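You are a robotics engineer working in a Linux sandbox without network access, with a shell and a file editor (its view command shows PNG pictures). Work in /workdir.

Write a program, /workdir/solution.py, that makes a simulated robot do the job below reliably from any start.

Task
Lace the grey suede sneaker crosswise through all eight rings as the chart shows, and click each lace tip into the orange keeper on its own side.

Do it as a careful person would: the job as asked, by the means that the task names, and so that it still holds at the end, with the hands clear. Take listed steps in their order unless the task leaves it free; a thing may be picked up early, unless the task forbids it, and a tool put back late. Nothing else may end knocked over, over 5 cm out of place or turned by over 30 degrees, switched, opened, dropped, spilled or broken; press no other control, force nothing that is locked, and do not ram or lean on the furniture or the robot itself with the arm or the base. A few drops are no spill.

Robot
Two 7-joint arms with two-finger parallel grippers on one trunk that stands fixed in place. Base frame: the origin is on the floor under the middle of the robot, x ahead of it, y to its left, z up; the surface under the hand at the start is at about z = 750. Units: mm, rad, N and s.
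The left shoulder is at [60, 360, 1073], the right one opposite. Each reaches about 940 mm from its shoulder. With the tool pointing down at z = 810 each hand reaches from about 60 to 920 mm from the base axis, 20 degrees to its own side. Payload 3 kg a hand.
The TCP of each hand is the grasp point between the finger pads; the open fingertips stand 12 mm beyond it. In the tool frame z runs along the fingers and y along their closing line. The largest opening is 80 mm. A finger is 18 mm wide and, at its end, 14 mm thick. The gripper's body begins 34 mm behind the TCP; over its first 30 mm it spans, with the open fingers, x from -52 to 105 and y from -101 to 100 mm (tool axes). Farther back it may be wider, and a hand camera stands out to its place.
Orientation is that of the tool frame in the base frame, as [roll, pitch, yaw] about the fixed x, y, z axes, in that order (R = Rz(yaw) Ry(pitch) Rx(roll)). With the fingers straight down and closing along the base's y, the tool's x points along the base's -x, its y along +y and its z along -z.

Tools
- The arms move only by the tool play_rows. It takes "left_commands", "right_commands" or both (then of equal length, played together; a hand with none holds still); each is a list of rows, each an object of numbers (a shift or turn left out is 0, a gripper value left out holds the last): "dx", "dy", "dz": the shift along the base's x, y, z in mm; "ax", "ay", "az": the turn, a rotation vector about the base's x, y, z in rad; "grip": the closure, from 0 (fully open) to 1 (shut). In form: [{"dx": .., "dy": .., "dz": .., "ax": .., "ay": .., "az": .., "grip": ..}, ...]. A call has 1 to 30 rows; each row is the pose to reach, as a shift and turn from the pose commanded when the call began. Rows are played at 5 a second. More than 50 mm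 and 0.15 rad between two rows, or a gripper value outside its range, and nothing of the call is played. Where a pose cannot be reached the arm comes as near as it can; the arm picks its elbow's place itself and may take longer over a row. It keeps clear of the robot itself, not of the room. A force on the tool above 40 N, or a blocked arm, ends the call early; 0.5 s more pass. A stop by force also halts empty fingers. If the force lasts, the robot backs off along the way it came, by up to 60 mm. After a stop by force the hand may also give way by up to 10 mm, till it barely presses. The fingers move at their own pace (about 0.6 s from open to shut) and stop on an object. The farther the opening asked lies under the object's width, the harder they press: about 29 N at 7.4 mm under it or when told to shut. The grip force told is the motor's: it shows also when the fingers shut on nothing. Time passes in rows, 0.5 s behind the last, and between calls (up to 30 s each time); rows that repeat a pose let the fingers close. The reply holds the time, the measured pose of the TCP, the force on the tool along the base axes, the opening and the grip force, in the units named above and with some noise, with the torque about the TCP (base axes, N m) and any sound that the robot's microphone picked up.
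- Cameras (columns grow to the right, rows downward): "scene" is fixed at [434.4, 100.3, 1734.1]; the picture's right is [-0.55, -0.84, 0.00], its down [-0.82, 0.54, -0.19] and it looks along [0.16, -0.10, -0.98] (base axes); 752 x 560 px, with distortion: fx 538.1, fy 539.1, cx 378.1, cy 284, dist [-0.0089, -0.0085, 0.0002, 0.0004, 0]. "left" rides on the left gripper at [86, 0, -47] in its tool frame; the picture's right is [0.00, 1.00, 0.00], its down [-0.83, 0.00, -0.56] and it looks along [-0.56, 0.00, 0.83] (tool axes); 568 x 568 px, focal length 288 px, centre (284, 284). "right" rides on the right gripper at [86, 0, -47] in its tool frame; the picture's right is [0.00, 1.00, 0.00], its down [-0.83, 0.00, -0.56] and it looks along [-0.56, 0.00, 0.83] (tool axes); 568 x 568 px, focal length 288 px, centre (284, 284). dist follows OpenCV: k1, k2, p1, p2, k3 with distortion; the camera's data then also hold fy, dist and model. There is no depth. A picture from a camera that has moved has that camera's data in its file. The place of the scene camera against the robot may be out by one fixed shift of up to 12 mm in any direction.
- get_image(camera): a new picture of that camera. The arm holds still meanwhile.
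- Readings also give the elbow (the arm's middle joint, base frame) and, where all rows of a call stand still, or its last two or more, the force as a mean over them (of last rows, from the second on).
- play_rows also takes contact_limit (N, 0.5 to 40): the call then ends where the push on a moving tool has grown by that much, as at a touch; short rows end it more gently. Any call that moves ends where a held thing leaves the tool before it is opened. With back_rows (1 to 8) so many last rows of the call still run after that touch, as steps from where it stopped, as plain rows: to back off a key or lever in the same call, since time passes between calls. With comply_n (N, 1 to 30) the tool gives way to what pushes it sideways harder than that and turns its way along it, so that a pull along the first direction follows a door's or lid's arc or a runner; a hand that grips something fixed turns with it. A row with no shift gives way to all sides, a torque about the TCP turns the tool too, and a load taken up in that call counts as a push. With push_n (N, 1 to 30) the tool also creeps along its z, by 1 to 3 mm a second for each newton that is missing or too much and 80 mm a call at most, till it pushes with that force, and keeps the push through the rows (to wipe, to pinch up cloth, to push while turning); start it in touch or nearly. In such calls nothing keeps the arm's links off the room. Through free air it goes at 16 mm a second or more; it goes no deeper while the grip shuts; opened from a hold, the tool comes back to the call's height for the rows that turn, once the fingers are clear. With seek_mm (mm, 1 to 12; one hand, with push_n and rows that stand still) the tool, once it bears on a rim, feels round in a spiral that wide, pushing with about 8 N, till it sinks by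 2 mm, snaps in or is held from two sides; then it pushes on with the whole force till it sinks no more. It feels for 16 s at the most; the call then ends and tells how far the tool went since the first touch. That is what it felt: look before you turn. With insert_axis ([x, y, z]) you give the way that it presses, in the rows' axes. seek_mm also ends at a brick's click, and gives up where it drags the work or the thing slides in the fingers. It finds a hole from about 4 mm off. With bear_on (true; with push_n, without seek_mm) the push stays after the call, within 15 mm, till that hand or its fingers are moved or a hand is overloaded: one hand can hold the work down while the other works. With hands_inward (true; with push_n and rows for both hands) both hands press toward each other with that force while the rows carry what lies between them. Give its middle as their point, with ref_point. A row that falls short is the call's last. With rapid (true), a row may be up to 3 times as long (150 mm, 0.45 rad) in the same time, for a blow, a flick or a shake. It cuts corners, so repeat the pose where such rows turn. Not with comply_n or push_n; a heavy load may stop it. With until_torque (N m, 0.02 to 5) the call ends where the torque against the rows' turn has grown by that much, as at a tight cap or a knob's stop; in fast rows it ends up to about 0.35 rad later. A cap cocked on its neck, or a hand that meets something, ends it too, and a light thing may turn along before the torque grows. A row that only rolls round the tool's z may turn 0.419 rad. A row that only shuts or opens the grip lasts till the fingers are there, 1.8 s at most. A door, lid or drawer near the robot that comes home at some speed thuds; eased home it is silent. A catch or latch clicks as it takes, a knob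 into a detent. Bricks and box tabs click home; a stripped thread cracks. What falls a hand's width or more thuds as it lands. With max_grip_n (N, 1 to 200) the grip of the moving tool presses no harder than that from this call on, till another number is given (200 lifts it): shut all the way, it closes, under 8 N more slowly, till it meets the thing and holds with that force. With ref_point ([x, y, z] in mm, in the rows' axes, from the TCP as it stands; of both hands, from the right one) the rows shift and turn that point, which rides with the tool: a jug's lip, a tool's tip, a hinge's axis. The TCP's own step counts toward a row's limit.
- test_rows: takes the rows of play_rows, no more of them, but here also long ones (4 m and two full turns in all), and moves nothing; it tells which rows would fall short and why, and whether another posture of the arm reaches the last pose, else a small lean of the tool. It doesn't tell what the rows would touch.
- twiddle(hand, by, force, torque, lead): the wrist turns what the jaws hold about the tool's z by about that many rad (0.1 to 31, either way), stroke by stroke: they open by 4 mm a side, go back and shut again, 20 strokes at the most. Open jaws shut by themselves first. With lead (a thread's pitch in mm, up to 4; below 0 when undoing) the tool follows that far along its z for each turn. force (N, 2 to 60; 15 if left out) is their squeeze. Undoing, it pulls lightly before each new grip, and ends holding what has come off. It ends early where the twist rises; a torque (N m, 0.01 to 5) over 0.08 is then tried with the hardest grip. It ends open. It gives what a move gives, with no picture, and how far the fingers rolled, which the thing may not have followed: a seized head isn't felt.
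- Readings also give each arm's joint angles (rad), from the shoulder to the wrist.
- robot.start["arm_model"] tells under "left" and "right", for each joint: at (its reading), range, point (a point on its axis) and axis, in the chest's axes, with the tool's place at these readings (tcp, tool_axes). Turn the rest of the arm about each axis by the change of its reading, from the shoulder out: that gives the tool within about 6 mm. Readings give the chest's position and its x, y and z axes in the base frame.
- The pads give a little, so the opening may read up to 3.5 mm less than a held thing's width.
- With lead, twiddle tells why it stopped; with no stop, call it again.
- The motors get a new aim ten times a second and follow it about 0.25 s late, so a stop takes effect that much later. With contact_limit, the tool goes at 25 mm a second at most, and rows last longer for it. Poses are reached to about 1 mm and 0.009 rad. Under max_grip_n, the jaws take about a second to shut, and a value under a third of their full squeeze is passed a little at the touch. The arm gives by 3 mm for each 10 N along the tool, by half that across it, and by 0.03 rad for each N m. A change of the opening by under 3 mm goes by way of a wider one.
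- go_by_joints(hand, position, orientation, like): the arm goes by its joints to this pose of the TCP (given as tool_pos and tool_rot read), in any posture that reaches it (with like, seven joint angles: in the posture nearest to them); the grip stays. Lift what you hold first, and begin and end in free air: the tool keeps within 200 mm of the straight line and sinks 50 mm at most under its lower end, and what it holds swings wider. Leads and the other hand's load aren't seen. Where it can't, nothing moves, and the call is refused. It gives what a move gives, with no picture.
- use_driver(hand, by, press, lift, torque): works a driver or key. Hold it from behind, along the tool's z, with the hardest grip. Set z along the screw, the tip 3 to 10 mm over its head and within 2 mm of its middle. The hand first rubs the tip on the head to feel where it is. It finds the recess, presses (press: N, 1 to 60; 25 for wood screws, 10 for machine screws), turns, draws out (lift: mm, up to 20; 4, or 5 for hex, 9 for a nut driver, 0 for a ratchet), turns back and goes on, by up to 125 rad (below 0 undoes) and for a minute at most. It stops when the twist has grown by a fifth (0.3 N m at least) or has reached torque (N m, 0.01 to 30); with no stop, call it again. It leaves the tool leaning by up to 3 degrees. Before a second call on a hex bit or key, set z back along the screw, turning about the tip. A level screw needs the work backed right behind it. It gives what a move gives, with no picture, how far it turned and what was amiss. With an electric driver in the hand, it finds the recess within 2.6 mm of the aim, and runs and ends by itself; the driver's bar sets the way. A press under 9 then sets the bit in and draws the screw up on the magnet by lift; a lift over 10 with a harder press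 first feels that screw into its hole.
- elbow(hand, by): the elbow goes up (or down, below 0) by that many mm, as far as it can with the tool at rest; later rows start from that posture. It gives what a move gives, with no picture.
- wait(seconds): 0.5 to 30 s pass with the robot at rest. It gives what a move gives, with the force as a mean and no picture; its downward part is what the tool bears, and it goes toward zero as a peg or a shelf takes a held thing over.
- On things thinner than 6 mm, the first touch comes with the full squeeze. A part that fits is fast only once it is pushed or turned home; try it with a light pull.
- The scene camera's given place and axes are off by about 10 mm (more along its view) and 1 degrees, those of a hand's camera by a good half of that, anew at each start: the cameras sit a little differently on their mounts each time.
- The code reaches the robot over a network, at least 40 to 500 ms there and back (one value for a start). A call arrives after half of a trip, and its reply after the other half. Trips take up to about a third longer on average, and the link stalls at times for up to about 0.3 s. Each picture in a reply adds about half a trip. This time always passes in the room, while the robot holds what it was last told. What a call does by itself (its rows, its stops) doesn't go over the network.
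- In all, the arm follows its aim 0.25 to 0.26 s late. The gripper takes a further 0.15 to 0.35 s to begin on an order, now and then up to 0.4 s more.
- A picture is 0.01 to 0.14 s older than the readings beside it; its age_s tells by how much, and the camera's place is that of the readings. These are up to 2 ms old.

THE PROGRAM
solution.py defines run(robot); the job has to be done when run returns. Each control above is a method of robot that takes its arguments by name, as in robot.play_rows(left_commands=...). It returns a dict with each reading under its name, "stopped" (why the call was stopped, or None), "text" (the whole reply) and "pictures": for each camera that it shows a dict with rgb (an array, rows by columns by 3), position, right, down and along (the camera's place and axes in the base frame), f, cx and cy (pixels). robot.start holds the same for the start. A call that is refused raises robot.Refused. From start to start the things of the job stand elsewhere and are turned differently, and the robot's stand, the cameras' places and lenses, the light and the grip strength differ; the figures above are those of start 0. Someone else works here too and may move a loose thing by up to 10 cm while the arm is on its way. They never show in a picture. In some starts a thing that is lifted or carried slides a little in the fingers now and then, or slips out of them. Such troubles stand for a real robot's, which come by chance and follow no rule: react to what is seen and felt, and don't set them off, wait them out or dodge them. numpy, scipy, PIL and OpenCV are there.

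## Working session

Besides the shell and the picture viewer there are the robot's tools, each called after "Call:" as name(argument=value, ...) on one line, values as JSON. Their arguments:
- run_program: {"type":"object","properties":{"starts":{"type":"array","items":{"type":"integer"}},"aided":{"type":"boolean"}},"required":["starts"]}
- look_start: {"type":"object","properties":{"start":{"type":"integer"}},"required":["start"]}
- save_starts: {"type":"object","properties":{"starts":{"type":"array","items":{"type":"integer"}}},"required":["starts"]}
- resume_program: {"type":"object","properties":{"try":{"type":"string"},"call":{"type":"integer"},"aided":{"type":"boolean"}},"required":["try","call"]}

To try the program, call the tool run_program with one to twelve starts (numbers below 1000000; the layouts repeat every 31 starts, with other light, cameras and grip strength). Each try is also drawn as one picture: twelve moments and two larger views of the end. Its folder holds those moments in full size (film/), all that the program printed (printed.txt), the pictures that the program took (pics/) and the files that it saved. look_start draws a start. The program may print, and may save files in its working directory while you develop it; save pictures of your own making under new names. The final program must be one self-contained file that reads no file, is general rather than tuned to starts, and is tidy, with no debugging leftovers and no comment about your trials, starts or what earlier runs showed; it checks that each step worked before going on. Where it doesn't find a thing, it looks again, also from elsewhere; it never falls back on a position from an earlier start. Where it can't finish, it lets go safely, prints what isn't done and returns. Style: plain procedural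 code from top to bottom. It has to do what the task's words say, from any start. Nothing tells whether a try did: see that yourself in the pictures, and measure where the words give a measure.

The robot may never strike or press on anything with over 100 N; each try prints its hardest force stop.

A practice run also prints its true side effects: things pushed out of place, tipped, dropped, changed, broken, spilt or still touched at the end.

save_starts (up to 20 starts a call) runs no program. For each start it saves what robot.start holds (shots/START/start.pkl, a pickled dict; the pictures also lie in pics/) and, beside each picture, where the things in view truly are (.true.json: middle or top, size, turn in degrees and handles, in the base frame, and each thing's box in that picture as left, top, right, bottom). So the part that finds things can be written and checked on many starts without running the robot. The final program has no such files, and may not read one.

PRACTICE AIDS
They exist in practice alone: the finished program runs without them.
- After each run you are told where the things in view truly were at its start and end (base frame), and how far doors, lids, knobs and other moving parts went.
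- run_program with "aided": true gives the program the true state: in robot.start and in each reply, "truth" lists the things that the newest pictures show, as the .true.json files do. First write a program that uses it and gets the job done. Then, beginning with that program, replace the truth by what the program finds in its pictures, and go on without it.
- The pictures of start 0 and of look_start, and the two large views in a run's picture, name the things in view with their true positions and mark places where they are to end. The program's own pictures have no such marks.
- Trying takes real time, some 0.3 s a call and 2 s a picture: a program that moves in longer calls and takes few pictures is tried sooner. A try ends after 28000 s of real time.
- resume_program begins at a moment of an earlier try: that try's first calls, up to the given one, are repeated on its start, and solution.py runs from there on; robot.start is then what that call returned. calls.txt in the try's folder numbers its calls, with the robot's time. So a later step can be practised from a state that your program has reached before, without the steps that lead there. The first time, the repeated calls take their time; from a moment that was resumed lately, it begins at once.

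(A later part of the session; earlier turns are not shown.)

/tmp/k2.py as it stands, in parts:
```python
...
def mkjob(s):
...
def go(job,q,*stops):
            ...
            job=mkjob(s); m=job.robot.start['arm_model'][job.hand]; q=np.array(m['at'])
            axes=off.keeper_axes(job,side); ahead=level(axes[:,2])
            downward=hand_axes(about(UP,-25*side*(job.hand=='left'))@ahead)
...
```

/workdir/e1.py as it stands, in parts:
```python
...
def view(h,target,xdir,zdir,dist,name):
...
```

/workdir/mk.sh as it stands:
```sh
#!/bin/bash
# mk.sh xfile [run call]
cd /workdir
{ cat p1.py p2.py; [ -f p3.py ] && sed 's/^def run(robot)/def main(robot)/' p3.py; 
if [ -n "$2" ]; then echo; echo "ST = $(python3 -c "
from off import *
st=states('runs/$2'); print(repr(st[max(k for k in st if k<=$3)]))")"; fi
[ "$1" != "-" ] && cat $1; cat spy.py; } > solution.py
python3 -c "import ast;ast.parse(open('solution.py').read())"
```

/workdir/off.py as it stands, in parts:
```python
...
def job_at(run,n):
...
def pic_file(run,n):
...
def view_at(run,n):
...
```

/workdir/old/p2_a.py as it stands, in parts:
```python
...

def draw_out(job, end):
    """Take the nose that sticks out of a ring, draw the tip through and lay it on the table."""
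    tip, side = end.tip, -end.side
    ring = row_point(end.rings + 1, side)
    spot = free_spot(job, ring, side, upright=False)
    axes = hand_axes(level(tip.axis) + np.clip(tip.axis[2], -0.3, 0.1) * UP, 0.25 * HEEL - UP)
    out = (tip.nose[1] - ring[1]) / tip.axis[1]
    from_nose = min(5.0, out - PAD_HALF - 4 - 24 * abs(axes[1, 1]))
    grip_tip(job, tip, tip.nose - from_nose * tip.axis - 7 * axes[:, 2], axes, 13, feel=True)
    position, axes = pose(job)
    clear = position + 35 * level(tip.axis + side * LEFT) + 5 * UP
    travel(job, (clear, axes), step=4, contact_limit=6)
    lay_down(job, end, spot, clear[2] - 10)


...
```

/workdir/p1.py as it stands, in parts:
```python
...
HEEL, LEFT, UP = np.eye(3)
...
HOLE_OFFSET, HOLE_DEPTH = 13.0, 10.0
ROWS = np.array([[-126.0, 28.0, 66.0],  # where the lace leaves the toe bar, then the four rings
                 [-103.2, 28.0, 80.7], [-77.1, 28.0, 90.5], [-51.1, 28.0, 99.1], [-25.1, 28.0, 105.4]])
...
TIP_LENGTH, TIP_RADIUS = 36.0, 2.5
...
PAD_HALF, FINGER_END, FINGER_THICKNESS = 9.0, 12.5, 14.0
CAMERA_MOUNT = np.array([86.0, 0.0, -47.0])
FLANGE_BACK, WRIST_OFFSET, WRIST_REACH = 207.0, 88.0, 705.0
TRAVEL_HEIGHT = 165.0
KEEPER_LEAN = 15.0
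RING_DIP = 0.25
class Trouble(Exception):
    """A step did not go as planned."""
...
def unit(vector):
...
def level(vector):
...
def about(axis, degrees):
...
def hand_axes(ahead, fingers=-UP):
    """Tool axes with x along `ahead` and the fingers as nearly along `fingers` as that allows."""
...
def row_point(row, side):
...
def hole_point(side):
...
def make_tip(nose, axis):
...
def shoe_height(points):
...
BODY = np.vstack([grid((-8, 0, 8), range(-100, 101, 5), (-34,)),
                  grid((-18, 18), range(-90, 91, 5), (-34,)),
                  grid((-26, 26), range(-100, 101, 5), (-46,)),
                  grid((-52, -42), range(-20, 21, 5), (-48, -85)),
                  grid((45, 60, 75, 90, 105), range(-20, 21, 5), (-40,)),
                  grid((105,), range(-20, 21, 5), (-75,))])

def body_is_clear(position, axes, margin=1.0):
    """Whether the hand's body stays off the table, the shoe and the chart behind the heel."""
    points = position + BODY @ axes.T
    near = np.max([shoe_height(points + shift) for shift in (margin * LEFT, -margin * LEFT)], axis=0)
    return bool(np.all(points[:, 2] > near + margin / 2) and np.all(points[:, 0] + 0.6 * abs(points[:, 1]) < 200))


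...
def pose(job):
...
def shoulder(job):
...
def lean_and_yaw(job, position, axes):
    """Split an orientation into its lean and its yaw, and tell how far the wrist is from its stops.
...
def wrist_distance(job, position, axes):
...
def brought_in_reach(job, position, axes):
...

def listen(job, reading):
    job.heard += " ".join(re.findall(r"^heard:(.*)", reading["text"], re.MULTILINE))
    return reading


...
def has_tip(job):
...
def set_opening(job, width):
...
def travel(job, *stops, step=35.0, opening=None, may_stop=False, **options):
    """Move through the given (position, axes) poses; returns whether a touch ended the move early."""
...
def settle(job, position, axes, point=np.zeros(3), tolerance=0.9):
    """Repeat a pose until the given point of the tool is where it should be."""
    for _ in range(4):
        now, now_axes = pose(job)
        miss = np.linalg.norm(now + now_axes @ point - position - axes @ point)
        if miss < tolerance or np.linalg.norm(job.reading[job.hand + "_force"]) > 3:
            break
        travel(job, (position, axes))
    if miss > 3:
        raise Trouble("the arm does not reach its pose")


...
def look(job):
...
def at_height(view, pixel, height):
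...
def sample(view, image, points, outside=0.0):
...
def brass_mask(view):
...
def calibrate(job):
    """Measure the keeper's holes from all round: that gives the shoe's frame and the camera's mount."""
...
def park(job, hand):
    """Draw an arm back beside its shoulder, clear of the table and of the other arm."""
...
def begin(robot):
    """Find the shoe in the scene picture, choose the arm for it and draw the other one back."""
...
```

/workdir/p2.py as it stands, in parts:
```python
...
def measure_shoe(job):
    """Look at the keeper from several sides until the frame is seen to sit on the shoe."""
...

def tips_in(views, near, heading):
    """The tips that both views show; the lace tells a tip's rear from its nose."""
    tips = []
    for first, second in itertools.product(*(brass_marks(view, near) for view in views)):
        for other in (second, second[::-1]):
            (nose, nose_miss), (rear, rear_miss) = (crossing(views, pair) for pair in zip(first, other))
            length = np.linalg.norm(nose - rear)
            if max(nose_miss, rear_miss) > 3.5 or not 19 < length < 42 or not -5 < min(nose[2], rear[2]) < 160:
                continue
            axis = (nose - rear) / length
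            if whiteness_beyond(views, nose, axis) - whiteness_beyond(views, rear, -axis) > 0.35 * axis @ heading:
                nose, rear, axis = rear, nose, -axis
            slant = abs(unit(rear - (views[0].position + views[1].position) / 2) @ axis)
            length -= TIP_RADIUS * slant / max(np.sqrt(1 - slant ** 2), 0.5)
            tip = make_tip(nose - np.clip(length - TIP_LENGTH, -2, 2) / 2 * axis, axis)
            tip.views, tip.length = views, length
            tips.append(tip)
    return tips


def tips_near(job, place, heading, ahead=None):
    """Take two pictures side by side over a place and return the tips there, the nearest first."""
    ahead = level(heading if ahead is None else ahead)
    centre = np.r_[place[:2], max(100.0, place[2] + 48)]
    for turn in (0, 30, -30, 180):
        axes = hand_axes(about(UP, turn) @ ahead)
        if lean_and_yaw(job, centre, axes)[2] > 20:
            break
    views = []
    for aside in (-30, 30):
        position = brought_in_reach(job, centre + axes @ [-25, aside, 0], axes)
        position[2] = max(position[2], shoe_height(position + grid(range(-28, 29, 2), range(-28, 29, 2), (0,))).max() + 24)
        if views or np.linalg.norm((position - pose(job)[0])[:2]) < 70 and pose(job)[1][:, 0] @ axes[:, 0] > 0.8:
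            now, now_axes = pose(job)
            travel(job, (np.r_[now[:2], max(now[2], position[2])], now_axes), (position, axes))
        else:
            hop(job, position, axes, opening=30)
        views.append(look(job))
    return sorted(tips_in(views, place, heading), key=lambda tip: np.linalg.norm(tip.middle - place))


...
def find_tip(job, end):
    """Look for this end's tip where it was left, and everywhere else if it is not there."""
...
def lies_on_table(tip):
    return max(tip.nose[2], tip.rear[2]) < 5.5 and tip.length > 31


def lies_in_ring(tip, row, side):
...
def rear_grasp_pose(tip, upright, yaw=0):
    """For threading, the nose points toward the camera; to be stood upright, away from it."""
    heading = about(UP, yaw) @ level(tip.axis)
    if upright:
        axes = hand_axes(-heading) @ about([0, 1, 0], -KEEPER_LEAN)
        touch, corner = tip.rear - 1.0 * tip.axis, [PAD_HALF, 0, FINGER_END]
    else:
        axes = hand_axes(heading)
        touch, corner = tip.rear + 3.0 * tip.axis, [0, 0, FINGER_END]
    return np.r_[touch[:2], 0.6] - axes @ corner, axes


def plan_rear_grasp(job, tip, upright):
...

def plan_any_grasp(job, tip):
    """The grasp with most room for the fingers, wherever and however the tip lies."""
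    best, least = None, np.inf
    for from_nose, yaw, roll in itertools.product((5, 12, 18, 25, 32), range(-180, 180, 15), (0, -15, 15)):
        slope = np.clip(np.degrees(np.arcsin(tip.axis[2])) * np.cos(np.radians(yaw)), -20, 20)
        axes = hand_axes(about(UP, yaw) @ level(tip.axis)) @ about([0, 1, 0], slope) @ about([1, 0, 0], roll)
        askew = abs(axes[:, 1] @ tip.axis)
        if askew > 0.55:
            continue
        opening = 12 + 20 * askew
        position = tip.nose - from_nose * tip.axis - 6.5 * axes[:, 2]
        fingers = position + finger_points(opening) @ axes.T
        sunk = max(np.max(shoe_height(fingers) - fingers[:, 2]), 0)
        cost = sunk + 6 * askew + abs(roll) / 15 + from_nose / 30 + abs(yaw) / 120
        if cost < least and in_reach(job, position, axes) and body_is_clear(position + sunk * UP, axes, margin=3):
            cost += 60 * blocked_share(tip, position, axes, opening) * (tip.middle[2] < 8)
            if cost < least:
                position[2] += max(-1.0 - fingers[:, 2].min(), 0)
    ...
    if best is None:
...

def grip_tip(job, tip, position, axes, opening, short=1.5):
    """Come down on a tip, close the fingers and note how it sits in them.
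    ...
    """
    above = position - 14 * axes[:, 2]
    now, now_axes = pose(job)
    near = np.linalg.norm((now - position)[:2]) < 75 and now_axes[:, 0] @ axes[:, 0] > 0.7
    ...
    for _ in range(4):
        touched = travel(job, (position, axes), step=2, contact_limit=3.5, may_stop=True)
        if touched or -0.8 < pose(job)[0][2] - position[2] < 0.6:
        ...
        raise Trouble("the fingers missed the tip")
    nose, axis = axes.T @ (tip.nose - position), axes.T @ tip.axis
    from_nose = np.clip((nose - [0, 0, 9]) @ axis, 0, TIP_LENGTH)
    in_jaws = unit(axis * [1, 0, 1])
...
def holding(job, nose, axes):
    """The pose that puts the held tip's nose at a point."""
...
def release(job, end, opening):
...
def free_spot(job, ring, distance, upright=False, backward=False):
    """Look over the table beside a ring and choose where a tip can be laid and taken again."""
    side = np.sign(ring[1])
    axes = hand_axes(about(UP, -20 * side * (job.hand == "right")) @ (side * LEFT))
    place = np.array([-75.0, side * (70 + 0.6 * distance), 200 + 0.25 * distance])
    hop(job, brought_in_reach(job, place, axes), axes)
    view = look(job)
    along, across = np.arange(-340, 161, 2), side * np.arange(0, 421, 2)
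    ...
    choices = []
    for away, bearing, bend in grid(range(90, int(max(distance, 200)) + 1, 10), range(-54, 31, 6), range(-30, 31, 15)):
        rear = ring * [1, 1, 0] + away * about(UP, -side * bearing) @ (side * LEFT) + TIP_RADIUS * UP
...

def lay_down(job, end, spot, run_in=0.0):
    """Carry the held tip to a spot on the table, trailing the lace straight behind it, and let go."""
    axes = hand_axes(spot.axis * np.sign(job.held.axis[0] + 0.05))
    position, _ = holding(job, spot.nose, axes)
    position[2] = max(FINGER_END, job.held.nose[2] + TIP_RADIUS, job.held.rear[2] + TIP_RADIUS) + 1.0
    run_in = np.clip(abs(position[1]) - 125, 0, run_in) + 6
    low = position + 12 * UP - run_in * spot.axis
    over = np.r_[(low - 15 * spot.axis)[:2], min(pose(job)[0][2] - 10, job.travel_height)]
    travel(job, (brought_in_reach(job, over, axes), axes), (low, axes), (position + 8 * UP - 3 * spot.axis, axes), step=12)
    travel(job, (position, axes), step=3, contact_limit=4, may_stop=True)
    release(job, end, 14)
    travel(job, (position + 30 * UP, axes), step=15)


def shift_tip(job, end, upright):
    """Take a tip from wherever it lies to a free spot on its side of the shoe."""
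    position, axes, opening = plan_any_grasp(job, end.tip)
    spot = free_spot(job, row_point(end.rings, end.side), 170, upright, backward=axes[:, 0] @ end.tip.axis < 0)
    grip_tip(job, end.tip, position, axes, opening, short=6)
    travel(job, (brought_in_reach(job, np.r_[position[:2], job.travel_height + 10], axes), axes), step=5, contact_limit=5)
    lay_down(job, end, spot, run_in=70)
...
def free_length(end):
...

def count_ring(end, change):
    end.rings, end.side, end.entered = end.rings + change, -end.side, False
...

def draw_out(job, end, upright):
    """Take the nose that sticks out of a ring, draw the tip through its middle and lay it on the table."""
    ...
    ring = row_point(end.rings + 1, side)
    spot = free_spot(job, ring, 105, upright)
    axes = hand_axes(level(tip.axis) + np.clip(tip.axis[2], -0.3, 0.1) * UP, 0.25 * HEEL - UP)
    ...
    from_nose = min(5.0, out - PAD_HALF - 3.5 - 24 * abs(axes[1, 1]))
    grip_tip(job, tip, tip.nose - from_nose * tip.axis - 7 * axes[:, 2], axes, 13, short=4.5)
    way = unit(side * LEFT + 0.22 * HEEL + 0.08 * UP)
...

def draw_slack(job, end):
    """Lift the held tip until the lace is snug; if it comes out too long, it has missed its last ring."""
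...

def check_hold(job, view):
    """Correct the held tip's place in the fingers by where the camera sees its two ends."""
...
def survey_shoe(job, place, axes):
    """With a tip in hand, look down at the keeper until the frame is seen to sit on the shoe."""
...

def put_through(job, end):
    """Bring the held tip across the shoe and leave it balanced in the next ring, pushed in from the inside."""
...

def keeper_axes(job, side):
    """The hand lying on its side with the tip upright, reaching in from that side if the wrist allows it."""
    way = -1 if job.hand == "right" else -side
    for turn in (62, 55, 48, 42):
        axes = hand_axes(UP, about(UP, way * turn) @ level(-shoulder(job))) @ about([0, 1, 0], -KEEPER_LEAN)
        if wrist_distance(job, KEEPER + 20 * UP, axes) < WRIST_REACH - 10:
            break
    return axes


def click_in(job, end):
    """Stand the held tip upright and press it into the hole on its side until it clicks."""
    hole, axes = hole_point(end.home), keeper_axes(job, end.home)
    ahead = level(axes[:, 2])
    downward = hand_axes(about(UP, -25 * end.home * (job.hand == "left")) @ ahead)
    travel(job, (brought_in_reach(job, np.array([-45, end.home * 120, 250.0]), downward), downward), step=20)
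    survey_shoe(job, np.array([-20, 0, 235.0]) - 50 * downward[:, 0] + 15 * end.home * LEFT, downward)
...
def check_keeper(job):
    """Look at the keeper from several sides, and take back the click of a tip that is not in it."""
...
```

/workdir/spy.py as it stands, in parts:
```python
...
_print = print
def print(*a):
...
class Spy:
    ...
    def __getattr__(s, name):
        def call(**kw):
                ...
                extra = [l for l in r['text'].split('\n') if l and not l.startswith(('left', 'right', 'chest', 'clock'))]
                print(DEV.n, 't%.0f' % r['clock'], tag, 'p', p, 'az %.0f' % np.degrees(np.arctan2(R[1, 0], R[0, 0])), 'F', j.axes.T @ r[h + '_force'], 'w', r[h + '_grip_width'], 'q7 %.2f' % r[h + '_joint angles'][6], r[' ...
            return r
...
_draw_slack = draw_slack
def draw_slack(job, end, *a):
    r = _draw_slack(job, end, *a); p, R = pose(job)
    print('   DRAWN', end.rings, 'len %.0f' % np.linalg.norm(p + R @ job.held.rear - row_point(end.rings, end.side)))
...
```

```bash
cd /workdir; cat > /tmp/ed.py <<'E'
def sub(f, a, b):
    s=open(f).read(); assert s.count(a)==1, (f, s.count(a), a[:60]); open(f,'w').write(s.replace(a,b))
def fn(f, name, new):
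    import re
    s=open(f).read(); m=re.search(r'^def %s\(.*?(?=^\n\n(?:def |# ---|[A-Z_]+ =)|\Z)'%name, s, re.S|re.M); assert m, name
    open(f,'w').write(s[:m.start()]+(new.strip('\n')+'\n' if new else '')+s[m.end()+(0 if new else 2):])
E
cat > /tmp/e.py <<'E'
exec(open('/tmp/ed.py').read())
sub('p1.py','KEEPER_LEAN = 15.0','KEEPER_LEAN = 12.0')
fn('p1.py','body_is_clear','''
def body_room(position, axes, margin):
    """The least height of the hand's body over the table and the shoe, were it out by `margin` to a side."""
    points = position + BODY @ axes.T
    return np.min([points[:, 2] - shoe_height(points + shift) for shift in (margin * LEFT, -margin * LEFT)])


def body_is_clear(position, axes, margin=1.0):
    """Whether the hand's body stays off the table, the shoe and the chart behind the heel."""
    points = position + BODY @ axes.T
    return body_room(position, axes, margin) > margin / 2 and np.all(points[:, 0] + 0.6 * abs(points[:, 1]) < 200)
''')
sub('p1.py','''def listen(job''','''def easy_axes(job, position, ahead, margin):
    """The hand pointing down, its camera as nearly toward `ahead` as keeps the last joint off its stops."""
    choices = [hand_axes(about(UP, turn) @ level(ahead)) for turn in sorted(range(-90, 91, 10), key=abs)]
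    return next(axes for axes in choices if lean_and_yaw(job, position, axes)[2] > margin)


def listen(job''')
sub('p1.py','if miss < tolerance or np.linalg.norm(job.reading[job.hand + "_force"]) > 3:','if miss < tolerance or miss < 3 and np.linalg.norm(job.reading[job.hand + "_force"]) > 3:')

sub('p2.py','''def tips_in(''','''def yellowness(views, points):
    return np.mean([np.median(sample(view, (view.red - view.blue) / (view.red + 5), points)) for view in views])


def tips_in(''')
sub('p2.py','''            axis = (nose - rear) / length
''','''            axis = (nose - rear) / length
            beyond = np.outer([4, 6, 8, 10], axis)
            if max(yellowness(views, nose + beyond), yellowness(views, rear - beyond)) > 0.55 * yellowness(views, np.linspace(nose, rear, 12)):
                continue
            if max(nose[2], rear[2]) < 10:
                nose, rear = (at_height(views[1], pixel, max((point[2] + TIP_RADIUS) / 2, TIP_RADIUS))
                              for pixel, point in zip(other, (nose, rear)))
                axis, length = unit(nose - rear), np.linalg.norm(nose - rear)
''')
sub('p2.py','''    ahead = level(heading if ahead is None else ahead)
    centre = np.r_[place[:2], max(100.0, place[2] + 48)]
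    for turn in (0, 30, -30, 180):
        axes = hand_axes(about(UP, turn) @ ahead)
        if lean_and_yaw(job, centre, axes)[2] > 20:
            break
''','''    centre = np.r_[place[:2], max(100.0, place[2] + 48)]
    axes = easy_axes(job, centre, heading if ahead is None else ahead, 25)
''')
sub('p2.py','max(tip.nose[2], tip.rear[2]) < 5.5 and','max(tip.nose[2], tip.rear[2]) < 6.5 and')
sub('p2.py','''        touch, corner = tip.rear - 1.0 * tip.axis, [PAD_HALF, 0, FINGER_END]''','''        touch, corner = tip.rear, [PAD_HALF, 0, FINGER_END]''')
sub('p2.py','np.r_[touch[:2], 0.6]','np.r_[touch[:2], -1.0]')
sub('p2.py','def plan_any_grasp(job, tip):\n    """The grasp with most room for the fingers, wherever and however the tip lies."""\n    best, least = None, np.inf',
 'def plan_any_grasp(job, tip, misses):\n    """The grasp with most room for the fingers, however the tip lies; each miss shifts it along the tip."""\n    best, least, favoured = None, np.inf, (5, 18, 30)[misses % 3]')
sub('p2.py','+ from_nose / 30 +','+ abs(from_nose - favoured) / 15 +')
sub('p2.py','def grip_tip(job, tip, position, axes, opening, short=1.5):','def grip_tip(job, end, position, axes, opening, short=2.8):')
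sub('p2.py','''    above = position - 14 * axes[:, 2]
''','''    tip, above = end.tip, position - 15 * axes[:, 2]
    end.misses += 1
''')
sub('p2.py','touched = travel(job, (position, axes), step=2, contact_limit=3.5, may_stop=True)','touched = travel(job, (position, axes), step=2, contact_limit=3, may_stop=True)')
sub('p2.py','''    nose, axis = axes.T @ (tip.nose - position), axes.T @ tip.axis
''','''    end.misses = 0
    nose, axis = axes.T @ (tip.nose - position), axes.T @ tip.axis
''')
sub('p2.py','''    axes = hand_axes(about(UP, -20 * side * (job.hand == "right")) @ (side * LEFT))
    place = np.array([-75.0, side * (70 + 0.6 * distance), 200 + 0.25 * distance])
''','''    place = np.array([-75.0, side * (70 + 0.6 * distance), 200 + 0.25 * distance])
    axes = easy_axes(job, place, side * LEFT, 45)
''')
sub('p2.py','range(-54, 31, 6), range(-30, 31, 15)','range(-66, 31, 6), range(-45, 46, 15)')
fn('p2.py','lay_down','''
def lay_down(job, end, spot, run_in=0.0):
    """Carry the held tip to a spot on the table, trailing the lace behind it; nearer if the lace holds it back."""
    ring = row_point(end.rings, end.side)
    axes = hand_axes(spot.axis * np.sign(job.held.axis[0] + 0.05))
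    position, _ = holding(job, spot.nose, axes)
    position[2] = max(FINGER_END, job.held.nose[2] + TIP_RADIUS, job.held.rear[2] + TIP_RADIUS) + 0.5
    for nearer in (0, 0, 15, 15, 25):
        position = position + nearer * level(ring - position)
        low = position + 12 * UP - (np.clip(abs(position[1]) - 125, 0, run_in) + 6) * spot.axis
        over = brought_in_reach(job, np.r_[(low - 15 * spot.axis)[:2], np.clip(pose(job)[0][2] - 10, low[2], job.travel_height)], axes)
        if not travel(job, (over, axes), (low, axes), (position + 8 * UP - 3 * spot.axis, axes), step=6, contact_limit=3.5, may_stop=True):
            travel(job, (position, axes), step=3, contact_limit=4, may_stop=True)
            break
        now, now_axes = pose(job)
        travel(job, (now + 8 * level(ring - now) + 10 * UP, now_axes), step=4)
    release(job, end, 14)
    position, axes = pose(job)
    travel(job, (position + 30 * UP, axes), step=15)
''')
fn('p2.py','shift_tip','''
def shift_tip(job, end):
    """Take a tip from wherever it lies to a free spot on its side of the shoe."""
    position, axes, opening = plan_any_grasp(job, end.tip, end.misses)
    spot = free_spot(job, row_point(end.rings, end.side), 170, is_laced(end), backward=axes[:, 0] @ end.tip.axis < 0)
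    grip_tip(job, end, position, axes, opening, short=3 if lies_on_table(end.tip) else 6)
    travel(job, (brought_in_reach(job, np.r_[position[:2], job.travel_height + 10], axes), axes), step=5, contact_limit=5)
    lay_down(job, end, spot, run_in=70)
''')
fn('p2.py','count_ring','''
def is_laced(end):
    return end.rings == 4 and end.drawn


def count_ring(end, change):
    end.rings, end.side, end.entered, end.drawn = end.rings + change, -end.side, False, False
''')
sub('p2.py','def draw_out(job, end, upright):','def draw_out(job, end):')
sub('p2.py','free_spot(job, ring, 105, upright)','free_spot(job, ring, 105)')
sub('p2.py','grip_tip(job, tip, tip.nose - from_nose','grip_tip(job, end, tip.nose - from_nose')
fn('p2.py','draw_slack','''
def draw_slack(job, end, spare=0.0):
    """Lift the held tip until the lace is snug, or all but `spare`; if it comes out too long, it has missed its last ring."""
    ring, full = row_point(end.rings, end.side), free_length(end)
    position, axes = pose(job)
    foot = np.array([np.clip(position[0], -90, -40), end.side * 120.0, 0.0])

    def lifted(length, axes):
        return foot + UP * (ring[2] + np.sqrt(length ** 2 - np.sum((foot - ring)[:2] ** 2))) - axes @ job.held.rear, axes

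    for lean in range(0, 75, 5):
        top_axes = about(np.cross(level(foot - shoulder(job)), UP), lean) @ axes
        if wrist_distance(job, *lifted(full + 30 - spare, top_axes)) < WRIST_REACH - 10:
            break
    stops, length = [(brought_in_reach(job, np.r_[position[:2], 140.0], axes), axes)], 0.0
    for _ in range(5):
        held_back = length < full - 30 and travel(job, *stops, lifted(full - max(30, spare), top_axes), step=5, contact_limit=3.5, may_stop=True)
        if not held_back and spare:
            return
        if not held_back and not travel(job, lifted(full + 30, top_axes), step=2, contact_limit=2.8, may_stop=True):
            return count_ring(end, -1)
        position, axes = pose(job)
        before, length = length, np.linalg.norm(position + axes @ job.held.rear - ring)
        if length > full - 10 or length > full - 150 and length < before + 2:
            return
        stops = [(np.r_[position[:2], max(position[2] - (15 if length > full - 50 else 40), 140)], axes)]
        travel(job, *stops, step=8)
    if length < 200:
        raise Trouble("the lace is caught")
''')
fn('p2.py','check_hold','''
def seen_hold(job, view, gripped):
    """The held tip, slid along its own axis to where the camera sees its nose."""
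    position, axes = pose(job)
    dome = gripped.nose - TIP_RADIUS * gripped.axis
    outline = dome + TIP_RADIUS * unit(np.cross(LEFT, dome - axes.T @ (view.position - position)))
    slides = np.arange(-12, 9, 0.25)
    points = outline + np.array([[slide * gripped.axis + aside * LEFT for aside in np.arange(-5, 5.1, 0.25)] for slide in slides])
    labels, _ = ndimage.label(sample(view, brass_mask(view), position + points @ axes.T) > 0.5)
    brass = labels == 1 + np.argmax(np.bincount(labels.ravel(), minlength=2)[1:])
    slide = max(slides[brass.sum(1) > 5], default=-np.inf)
    print("hold", slide)
    if abs(slide) > 7:
        raise Trouble("the tip has slid in the fingers")
    return make_tip(gripped.nose + 0.8 * slide * gripped.axis, gripped.axis)
''')
fn('p2.py','put_through','''
def push_nose(job, centre, axes):
    """Push the held tip along its own axis through the middle of a ring; returns how far its nose got."""
    axis = axes @ job.held.axis
    out = min(17.5, job.held.nose[0] - PAD_HALF - 3.5)
    for _ in range(3):
        touched = travel(job, holding(job, centre + out * axis, axes), step=2.5, contact_limit=4, may_stop=True)
        position, now_axes = pose(job)
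        depth = (position + now_axes @ job.held.nose - centre) @ axis
        if not touched or not 2.5 < depth <= 13:
            break
    return depth


def put_through(job, end):
    """Bring the held tip across the shoe and leave it balanced in the next ring, pushed in from the inside."""
    row, side, gripped = end.rings + 1, -end.side, job.held
    ring = row_point(row, side)
    gap = (ROWS[row - 1, 0] + ring[0]) / 2
    fingers = (0.42 if row == 4 else 0.3) * HEEL - UP
    straight = hand_axes(side * LEFT + 0.05 * HEEL - RING_DIP * UP, fingers)
    aimed = hand_axes(side * LEFT + 0.18 * HEEL - RING_DIP * UP, fingers)
    across = hand_axes(level(straight[:, 0]))
    over = np.array([gap + 1, ring[1] - side * 3.5, ring[2] + 18])
    travel(job, (brought_in_reach(job, np.array([gap - 10, -side * 150, 215.0]), across), across), step=20)
    for higher in (0.0, 2.5, -2.0):
        survey_shoe(job, np.array([max(gap, -85), -side * 60, 205.0]), across)
        travel(job, holding(job, over - 60 * across[:, 0] + 12 * UP, straight), holding(job, over, straight), step=12)
        job.held = seen_hold(job, look(job), gripped)
        centre = ring - (1.0 if row == 4 else 0.0) * HEEL + higher * UP
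        before = holding(job, centre - 3.8 * aimed @ job.held.axis, aimed)
        travel(job, holding(job, over, straight), step=4)
        if not travel(job, holding(job, over - 17 * UP, straight), before, step=3, contact_limit=6, may_stop=True):
            settle(job, *before, point=job.held.nose)
            if push_nose(job, centre, aimed) > 13:
                release(job, end, 9)
                end.entered = True
                position, axes = pose(job)
                return travel(job, (position - 28 * axes[:, 2], axes), step=7)
            travel(job, before, step=4)
        position, axes = pose(job)
        travel(job, (position - 30 * axes[:, 2], axes), step=6)
    raise Trouble("the tip does not go through the ring")
''')
fn('p2.py','keeper_axes','''
def keeper_axes(job, side):
    """The hand lying on its side with the held tip upright, turned as the wrist allows and so that its body has most room."""
    turns = range(-110, -19, 2) if job.hand == "right" else [*range(-80, -59, 2), *range(20, 81, 2)]
    choices = []
    for turn in turns:
        ahead = about(UP, turn) @ level(-shoulder(job))
        position, axes = holding(job, hole_point(side) - HOLE_DEPTH * UP, hand_axes(UP, ahead) @ hand_axes(-job.held.axis, UP).T)
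        if side * ahead[1] < 0.35:
            stretch = max(wrist_distance(job, position + 60 * UP, axes) - WRIST_REACH + 10, 0)
            choices.append((min(body_room(position, axes, 3), 30) - stretch - abs(abs(turn) - 60) / 20, axes))
    return max(choices, key=lambda choice: choice[0])[1]
''')
sub('p2.py','''    downward = hand_axes(about(UP, -25 * end.home * (job.hand == "left")) @ ahead)
''','''    downward = hand_axes(ahead)
''')
E
python3 /tmp/e.py
cat > p3.py <<'E'


# ---------------------------------------------------------------- the job

def next_step(job, end):
    """Look at this end's tip and do the next thing that its place calls for."""
    tip = find_tip(job, end)
    if end.entered and lies_in_ring(tip, end.rings + 1, -end.side):
        return draw_out(job, end)
    if end.entered and -end.side * tip.rear[1] > ROWS[0, 1]:
        count_ring(end, 1)
    end.entered = False
    laced = is_laced(end)
    grasp = plan_rear_grasp(job, tip, upright=laced) if end.misses < 2 else None
    if grasp is None:
        return shift_tip(job, end)
    if end.rings == 4 and not laced:
        parking = free_spot(job, row_point(4, end.side), free_length(end) - 60, upright=True)
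    grip_tip(job, end, *grasp)
    if end.drawn:
        position, axes = pose(job)
        travel(job, (brought_in_reach(job, np.r_[position[:2], 150.0], axes), axes), step=12)
    else:
        # The first end's long first loop would fall on the other end, so part of it waits for the next ring.
        draw_slack(job, end, spare=140.0 if end.home == 1 and end.rings == 1 else 0.0)
        end.drawn = True
    if laced:
        click_in(job, end)
    elif end.rings == 4:
        lay_down(job, end, parking, run_in=60)
    else:
        put_through(job, end)


def let_go(job, end):
    """After a mishap: lay down a tip that is still held, or note where it has fallen, and rise clear."""
    job.reading = listen(job, job.robot.wait(seconds=1))
    if job.held is not None and has_tip(job):
        try:
            spot = free_spot(job, row_point(end.rings, end.side), 190, is_laced(end), backward=job.held.axis[0] < 0)
            lay_down(job, end, spot, run_in=70)
        except (Trouble, job.robot.Refused) as trouble:
            print(f"The tip could not be laid down: {trouble}.")
    if job.held is not None:
        release(job, end, 14)
        if not end.entered:
            below = np.r_[end.tip.middle[:2], shoe_height(end.tip.middle) + TIP_RADIUS]
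            end.tip = make_tip(below + TIP_LENGTH / 2 * level(end.tip.axis), level(end.tip.axis))
    set_opening(job, 14)
    position, axes = pose(job)
    travel(job, (brought_in_reach(job, position - 30 * axes[:, 2], axes), axes), step=8, may_stop=True)


def unfinished_end(job):
    """The left end is laced first; then the right end is laced and clicked in, and the left one last."""
    left, right = job.ends[1], job.ends[-1]
    return left if not is_laced(left) else right if not right.clicked else left if not left.clicked else None


def lace_shoe(job):
    job.ends = job.ends or {side: SimpleNamespace(home=side, side=side, rings=0, entered=False, drawn=True, clicked=False, misses=0,
                                      tip=make_tip(np.array([-158.0, side * 135, TIP_RADIUS]), -HEEL)) for side in (1, -1)}
    mishaps = 0
    for _ in range(70):
        end = unfinished_end(job)
        if end is None or mishaps > MISHAPS:
            break
        try:
            next_step(job, end)
            if unfinished_end(job) is None:
                check_keeper(job)
        except (Trouble, job.robot.Refused) as trouble:
            print(f"Trying again: {trouble}.")
            mishaps += 1
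            try:
                let_go(job, end)
                measure_shoe(job)
            except (Trouble, job.robot.Refused) as trouble:
                print(f"While recovering: {trouble}.")


MISHAPS = 4
def run(robot):
    job = begin(robot)
    calibrate(job)
    lace_shoe(job)
    park(job, job.hand)
    _print([(e.rings, e.clicked) for e in job.ends.values()])
E
sed -i 's/^def draw_slack(job, end, \*a):/def draw_slack(job, end, **a):/; s/r = _draw_slack(job, end, \*a)/r = _draw_slack(job, end, **a)/' spy.py
sed -i "s/'w', r\[h + '_grip_width'\], /'w', r[h + '_grip_width'], 'g', r[h + '_gripper_force'], /" spy.py
cat > /tmp/k4.py <<'E'
exec(open('/tmp/k2.py').read().split("if __name__")[0])
for s in range(31):
    line=''
    for side in (-1,1):
        job=mkjob(s); m=job.robot.start['arm_model'][job.hand]; q=np.array(m['at'])
        job.ends={}
        tip=make_tip(np.array([36.,0,2.5]),HEEL); p,R=off.rear_grasp_pose(tip,True); p[2]+=1; job.held=make_tip(R.T@(tip.nose-p),R.T@tip.axis)
        axes=off.keeper_axes(job,side); ahead=level(axes[:,2]); downward=hand_axes(ahead)
        q,e0=go(job,q,(brought_in_reach(job,np.array([-45,side*120,250.]),downward),downward))
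        P=holding(job,hole_point(side)-12*UP,axes)[0]
        q,e=go(job,q,(P+87*UP-30*ahead,axes),(P,axes))
        pts=kin.fk(m,q)[3]
        line+=' |az%4.0f e%.0f r%3.0f'%(np.degrees(np.arctan2(ahead[1],ahead[0])),max(e,e0),body_room(P,axes,3))
        job=mkjob(s); q=np.array(m['at']); distance=266
        place = np.array([-75.0, side * (70 + 0.6 * distance), 200 + 0.25 * distance]); a=easy_axes(job,place,side*LEFT,45)
        q,e=go(job,q,(brought_in_reach(job,place,a),a)); line+=' L%.0f'%e
    print('%2d %s'%(s,job.hand[0]),line,end='\n' if s%2 else '    ')
E
python3 /tmp/k4.py
```

```text
 0 l  |az  87 e0 r 96 L0 |az -43 e0 r 24 L0     1 l  |az  79 e0 r 63 L0 |az -61 e0 r 33 L0
 2 l  |az  59 e0 r 33 L0 |az -73 e0 r 43 L0     3 l  |az  63 e0 r 33 L0 |az -59 e0 r 33 L0
 4 l  |az  84 e0 r 78 L0 |az -42 e0 r 24 L0     5 l  |az  69 e0 r 33 L0 |az -61 e0 r 33 L0
 6 l  |az  59 e0 r 33 L0 |az -61 e0 r 33 L0     7 r  |az  11 e0 r 13 L0 |az -57 e0 r 27 L0
 8 r  |az  35 e0 r 18 L0 |az -43 e0 r 24 L0     9 l  |az  69 e0 r 33 L0 |az -59 e0 r 33 L0
10 l  |az  62 e0 r 33 L0 |az -60 e0 r 33 L0    11 l  |az  61 e0 r 33 L0 |az -69 e0 r 33 L0
12 l  |az  84 e0 r 74 L0 |az -42 e0 r 24 L0    13 r  |az  43 e0 r 24 L0 |az -37 e0 r 19 L0
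14 l  |az  75 e0 r 52 L0 |az -59 e0 r 33 L0    15 l  |az  59 e0 r 33 L0 |az -61 e0 r 33 L0
16 l  |az  66 e0 r 33 L0 |az -60 e0 r 33 L0    17 l  |az  59 e0 r 33 L0 |az -79 e0 r 62 L0
18 l  |az  61 e0 r 33 L0 |az -59 e0 r 33 L0    19 l  |az  98 e0 r102 L0 |az -42 e0 r 24 L0
20 l  |az  61 e0 r 33 L0 |az -61 e0 r 33 L0    21 l  |az  60 e0 r 33 L0 |az -66 e0 r 33 L0
22 l  |az  67 e0 r 33 L0 |az -59 e0 r 33 L0    23 l  |az  63 e0 r 33 L0 |az -59 e0 r 33 L0
24 l  |az  60 e0 r 33 L0 |az -60 e0 r 33 L0    25 r  |az  56 e0 r 27 L0 |az -12 e0 r 13 L0
26 l  |az  65 e0 r 33 L0 |az -61 e0 r 33 L0    27 l  |az  59 e0 r 33 L0 |az -67 e0 r 33 L0
28 l  |az  77 e0 r 58 L0 |az -59 e0 r 33 L0    29 l  |az  61 e0 r 33 L0 |az -63 e0 r 33 L0
30 l  |az  81 e0 r 66 L0 |az -59 e0 r 33 L0    
```

```bash
cd /workdir; cat > /tmp/h.py <<'E'
import sys; sys.path.insert(0,'/workdir')
import os; os.chdir('/workdir')
import off
from off import *
off.print=lambda *a: sys.stdout.write('%.1f '%a[1])
for run in sorted(glob.glob('runs/018_*')):
    ns=[int(l.split()[0]) for l in open(run+'/log.txt') if ' PIC put_through' in l[:24]]
    for n in ns:
        job=job_at(run,n-1); v=view_at(run,n)
        p=json.load(open(pic_file(run,n)[:-3]+'json'))
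        C=np.column_stack([p['right'],p['down'],p['along']]); M=np.column_stack([[0,1,0],unit([-0.829,0,-0.559]),unit([-0.559,0,0.829])])
        import re
        l=[l for l in open(run+'/log.txt') if l.startswith(f'{n-1} t')][0]
        # nominal mount offset from start
        st=json.load(open(f'{run}/pics/000_{job.hand}.json')) if os.path.exists(f'{run}/pics/000_{job.hand}.json') else None
        calls=None
        R=C@M.T; P=np.array(p['position'])-R@CAMERA_MOUNT
        job.reading={job.hand+'_tool_pos':P,job.hand+'_tool_rot':Rotation.from_matrix(R).as_euler('xyz')}
        lp=np.array(re.search(r'p \[(.*?)\]',l)[1].split(),float); 
        if n==ns[0]: print(run[5:],(pose(job)[0]-lp),end=' ')
        try: seen_hold(job,v,job.held)
        except Trouble: print('T',end=' ')
    print()
E
python3 /tmp/h.py; ./mk.sh -
```

```text
018_start0 [1.1 0.7 0.7] 2.5 -0.5 0.0 -0.5 2.8 -0.8 1.5 1.2 
018_start12 [ 1.5 -0.2  0.5] 5.8 -2.0 2.0 0.5 -0.2 4.5 2.5 -2.0 0.0 
018_start17 [-0.7  1.1  0.3] 0.2 -0.5 
018_start21 [ 0.8 -1.   0.6] 2.5 -4.0 0.8 -2.5 3.0 1.2 -1.2 2.2 
018_start25 [ 0.5 -0.2  0.5] 1.0 0.2 1.2 0.2 
018_start3 [0.6 1.4 0.6] 3.8 1.5 -1.0 1.5 0.5 
018_start7 [0.1 0.7 0.6] 2.0 0.5 0.5 0.2 0.5 0.5 0.2 
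018_start9 [-0.1 -1.6  0.6] 3.5 -1.0 
```

Call:
run_program(starts=[0,12,21,7,17,25], aided=true)

```text
start 0: the program ran to its end; ended at 295 s after 172 calls; force stops 0; side effects: none; picture: runs/019_start0/film.png
truly, at the start (base frame, mm): white shoelace middle [752.0, 16.0, 757.0]; brass lace tip middle [714.0, 116.0, 753.0], turned -153.0 degrees; white shoelace middle [534.0, -96.0, 757.0]; brass lace tip middle [474.0, -7.0, 753.0], turned -153.0 degrees; grey suede sneaker middle [639.0, -31.0, 812.0], turned -153.0 degrees; lacing chart middle [812.0, -266.0, 892.0], turned -125.0 degrees
truly, at the end (base frame, mm): white shoelace middle [584.0, 1.0, 787.0]; brass lace tip middle [641.0, 13.0, 836.0], turned 65.0 degrees; white shoelace middle [534.0, -96.0, 757.0]; brass lace tip middle [474.0, -7.0, 753.0], turned -153.0 degrees
truly, parts that move: brown card box lid flap turns from 90 (shut) to 0 (open) degrees: 0 at the start, 0 to 0 on the way, 0 at the end; brown card box lid turns from 90 (shut) to 0 (open) degrees: 0 at the start, 0 to 0 on the way, 0 at the end; brown card box right lid wing turns from 90 (shut) to 0 (open) degrees: 0 at the start, 0 to 0 on the way, 0 at the end; brown card box left lid wing turns from 90 (shut) to 0 (open) degrees: 0 at the start, 0 to 0 on the way, 0 at the end; brown card box back wall turns from 90 (shut) to 0 (open) degrees: -0 at the start, -0 to -0 on the way, -0 at the end; brown card box left back ear turns from 90 (shut) to 0 (open) degrees: 0 at the start, 0 to 0 on the way, 0 at the end; brown card box right back ear turns from 90 (shut) to 0 (open) degrees: 0 at the start, 0 to 0 on the way, 0 at the end
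[(1, False), (0, False)]
calls 172 cpu 3

start 12: the program ran to its end; ended at 1019 s after 455 calls; force stops 0; side effects: none; picture: runs/019_start12/film.png
truly, at the start (base frame, mm): white shoelace middle [736.0, -109.0, 757.0]; brass lace tip middle [706.0, -6.0, 753.0], turned -157.0 degrees; white shoelace middle [510.0, -204.0, 757.0]; brass lace tip middle [457.0, -110.0, 753.0], turned -157.0 degrees; grey suede sneaker middle [619.0, -147.0, 812.0], turned -157.0 degrees
truly, at the end (base frame, mm): white shoelace middle [654.0, -74.0, 812.0]; brass lace tip middle [757.0, 128.0, 753.0], turned 159.0 degrees; white shoelace middle [653.0, -121.0, 807.0]; brass lace tip middle [608.0, -173.0, 853.0], turned -53.0 degrees
truly, parts that move: brown card box lid flap turns from 90 (shut) to 0 (open) degrees: 0 at the start, 0 to 0 on the way, 0 at the end; brown card box lid turns from 90 (shut) to 0 (open) degrees: 0 at the start, 0 to 0 on the way, 0 at the end; brown card box left lid wing turns from 90 (shut) to 0 (open) degrees: 0 at the start, 0 to 0 on the way, 0 at the end; brown card box right lid wing turns from 90 (shut) to 0 (open) degrees: 0 at the start, 0 to 0 on the way, 0 at the end; brown card box back wall turns from 90 (shut) to 0 (open) degrees: -0 at the start, -0 to -0 on the way, -0 at the end; brown card box left back ear turns from 90 (shut) to 0 (open) degrees: 0 at the start, 0 to 0 on the way, 0 at the end; brown card box right back ear turns from 90 (shut) to 0 (open) degrees: 0 at the start, 0 to 0 on the way, 0 at the end
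[(4, False), (3, False)]
calls 455 cpu 6

start 21: the program ran to its end; ended at 1391 s after 608 calls; force stops 0; side effects: none; picture: runs/019_start21/film.png
truly, at the start (base frame, mm): white shoelace middle [787.0, 132.0, 757.0]; brass lace tip middle [691.0, 179.0, 753.0], turned -110.0 degrees; white shoelace middle [705.0, -99.0, 757.0]; brass lace tip middle [600.0, -75.0, 753.0], turned -110.0 degrees; grey suede sneaker middle [737.0, 20.0, 812.0], turned -110.0 degrees; lacing chart middle [926.0, -256.0, 892.0], turned -142.0 degrees
truly, at the end (base frame, mm): white shoelace middle [749.0, 35.0, 829.0]; brass lace tip middle [787.0, 14.0, 883.0], turned 153.0 degrees; white shoelace middle [735.0, -3.0, 829.0]; brass lace tip middle [779.0, -10.0, 883.0], turned -110.0 degrees
truly, parts that move: brown card box lid flap turns from 90 (shut) to 0 (open) degrees: 0 at the start, 0 to 0 on the way, 0 at the end; brown card box right lid wing turns from 90 (shut) to 0 (open) degrees: 0 at the start, 0 to 0 on the way, 0 at the end; brown card box lid turns from 90 (shut) to 0 (open) degrees: 0 at the start, 0 to 0 on the way, 0 at the end; brown card box left lid wing turns from 90 (shut) to 0 (open) degrees: 0 at the start, 0 to 0 on the way, 0 at the end; brown card box right back ear turns from 90 (shut) to 0 (open) degrees: 0 at the start, 0 to 0 on the way, 0 at the end; brown card box back wall turns from 90 (shut) to 0 (open) degrees: -0 at the start, -0 to -0 on the way, -0 at the end; brown card box left back ear turns from 90 (shut) to 0 (open) degrees: 0 at the start, 0 to 0 on the way, 0 at the end; brown card box left side turns from 90 (shut) to 0 (open) degrees: 0 at the start, 0 to 0 on the way, 0 at the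 end
[(4, True), (4, True)]
calls 608 cpu 8

start 7: the program ran to its end; ended at 493 s after 268 calls; force stops 0; side effects: none; picture: runs/019_start7/film.png
truly, at the start (base frame, mm): white shoelace middle [712.0, -110.0, 757.0]; brass lace tip middle [637.0, -34.0, 753.0], turned -129.0 degrees; white shoelace middle [559.0, -302.0, 757.0]; brass lace tip middle [468.0, -245.0, 753.0], turned -129.0 degrees; grey suede sneaker middle [628.0, -200.0, 812.0], turned -129.0 degrees
truly, at the end (base frame, mm): white shoelace middle [595.0, -224.0, 805.0]; brass lace tip middle [657.0, -192.0, 853.0], turned -69.0 degrees; white shoelace middle [559.0, -302.0, 757.0]; brass lace tip middle [468.0, -245.0, 753.0], turned -129.0 degrees
truly, parts that move: brown card box lid flap turns from 90 (shut) to 0 (open) degrees: 0 at the start, 0 to 0 on the way, 0 at the end; brown card box right lid wing turns from 90 (shut) to 0 (open) degrees: 0 at the start, 0 to 0 on the way, 0 at the end; brown card box lid turns from 90 (shut) to 0 (open) degrees: 0 at the start, 0 to 0 on the way, 0 at the end; brown card box left lid wing turns from 90 (shut) to 0 (open) degrees: 0 at the start, 0 to 0 on the way, 0 at the end
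[(3, False), (0, False)]
calls 268 cpu 4

start 17: the program ran to its end; ended at 1313 s after 662 calls; force stops 0; side effects: none; picture: runs/019_start17/film.png
truly, at the start (base frame, mm): white shoelace middle [615.0, -61.0, 757.0]; brass lace tip middle [526.0, -1.0, 753.0], turned -117.0 degrees; white shoelace middle [502.0, -279.0, 757.0]; brass lace tip middle [402.0, -241.0, 753.0], turned -117.0 degrees; lacing chart middle [762.0, -403.0, 892.0], turned -139.0 degrees; grey suede sneaker middle [550.0, -166.0, 812.0], turned -117.0 degrees
truly, at the end (base frame, mm): white shoelace middle [563.0, -92.0, 803.0]; brass lace tip middle [623.0, 127.0, 753.0], turned 171.0 degrees; white shoelace middle [479.0, -181.0, 804.0]; brass lace tip middle [273.0, -208.0, 753.0], turned -77.0 degrees
truly, parts that move: brown card box lid flap turns from 90 (shut) to 0 (open) degrees: 0 at the start, 0 to 0 on the way, 0 at the end; brown card box right lid wing turns from 90 (shut) to 0 (open) degrees: 0 at the start, 0 to 0 on the way, 0 at the end; brown card box lid turns from 90 (shut) to 0 (open) degrees: 0 at the start, 0 to 0 on the way, 0 at the end; brown card box left lid wing turns from 90 (shut) to 0 (open) degrees: 0 at the start, 0 to 0 on the way, 0 at the end; brown card box back wall turns from 90 (shut) to 0 (open) degrees: -0 at the start, -0 to -0 on the way, -0 at the end; brown card box left back ear turns from 90 (shut) to 0 (open) degrees: 0 at the start, 0 to 0 on the way, 0 at the end
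[(4, False), (4, False)]
calls 662 cpu 8

start 25: the program ran to its end; ended at 1415 s after 630 calls; force stops 0; side effects: none; picture: runs/019_start25/film.png
truly, at the start (base frame, mm): white shoelace middle [807.0, -174.0, 757.0]; brass lace tip middle [777.0, -71.0, 753.0], turned -157.0 degrees; white shoelace middle [581.0, -270.0, 757.0]; brass lace tip middle [528.0, -177.0, 753.0], turned -157.0 degrees; grey suede sneaker middle [690.0, -213.0, 812.0], turned -157.0 degrees
truly, at the end (base frame, mm): white shoelace middle [706.0, -148.0, 802.0]; brass lace tip middle [720.0, 39.0, 753.0], turned 22.0 degrees; white shoelace middle [654.0, -114.0, 779.0]; brass lace tip middle [670.0, 94.0, 753.0], turned 160.0 degrees
truly, parts that move: brown card box lid flap turns from 90 (shut) to 0 (open) degrees: 0 at the start, 0 to 0 on the way, 0 at the end; brown card box lid turns from 90 (shut) to 0 (open) degrees: 0 at the start, 0 to 0 on the way, 0 at the end; brown card box left lid wing turns from 90 (shut) to 0 (open) degrees: 0 at the start, 0 to 0 on the way, 0 at the end; brown card box right lid wing turns from 90 (shut) to 0 (open) degrees: 0 at the start, 0 to 0 on the way, 0 at the end; brown card box right back ear turns from 90 (shut) to 0 (open) degrees: 0 at the start, 0 to 0 on the way, 0 at the end
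[(4, False), (1, False)]
calls 630 cpu 9
```

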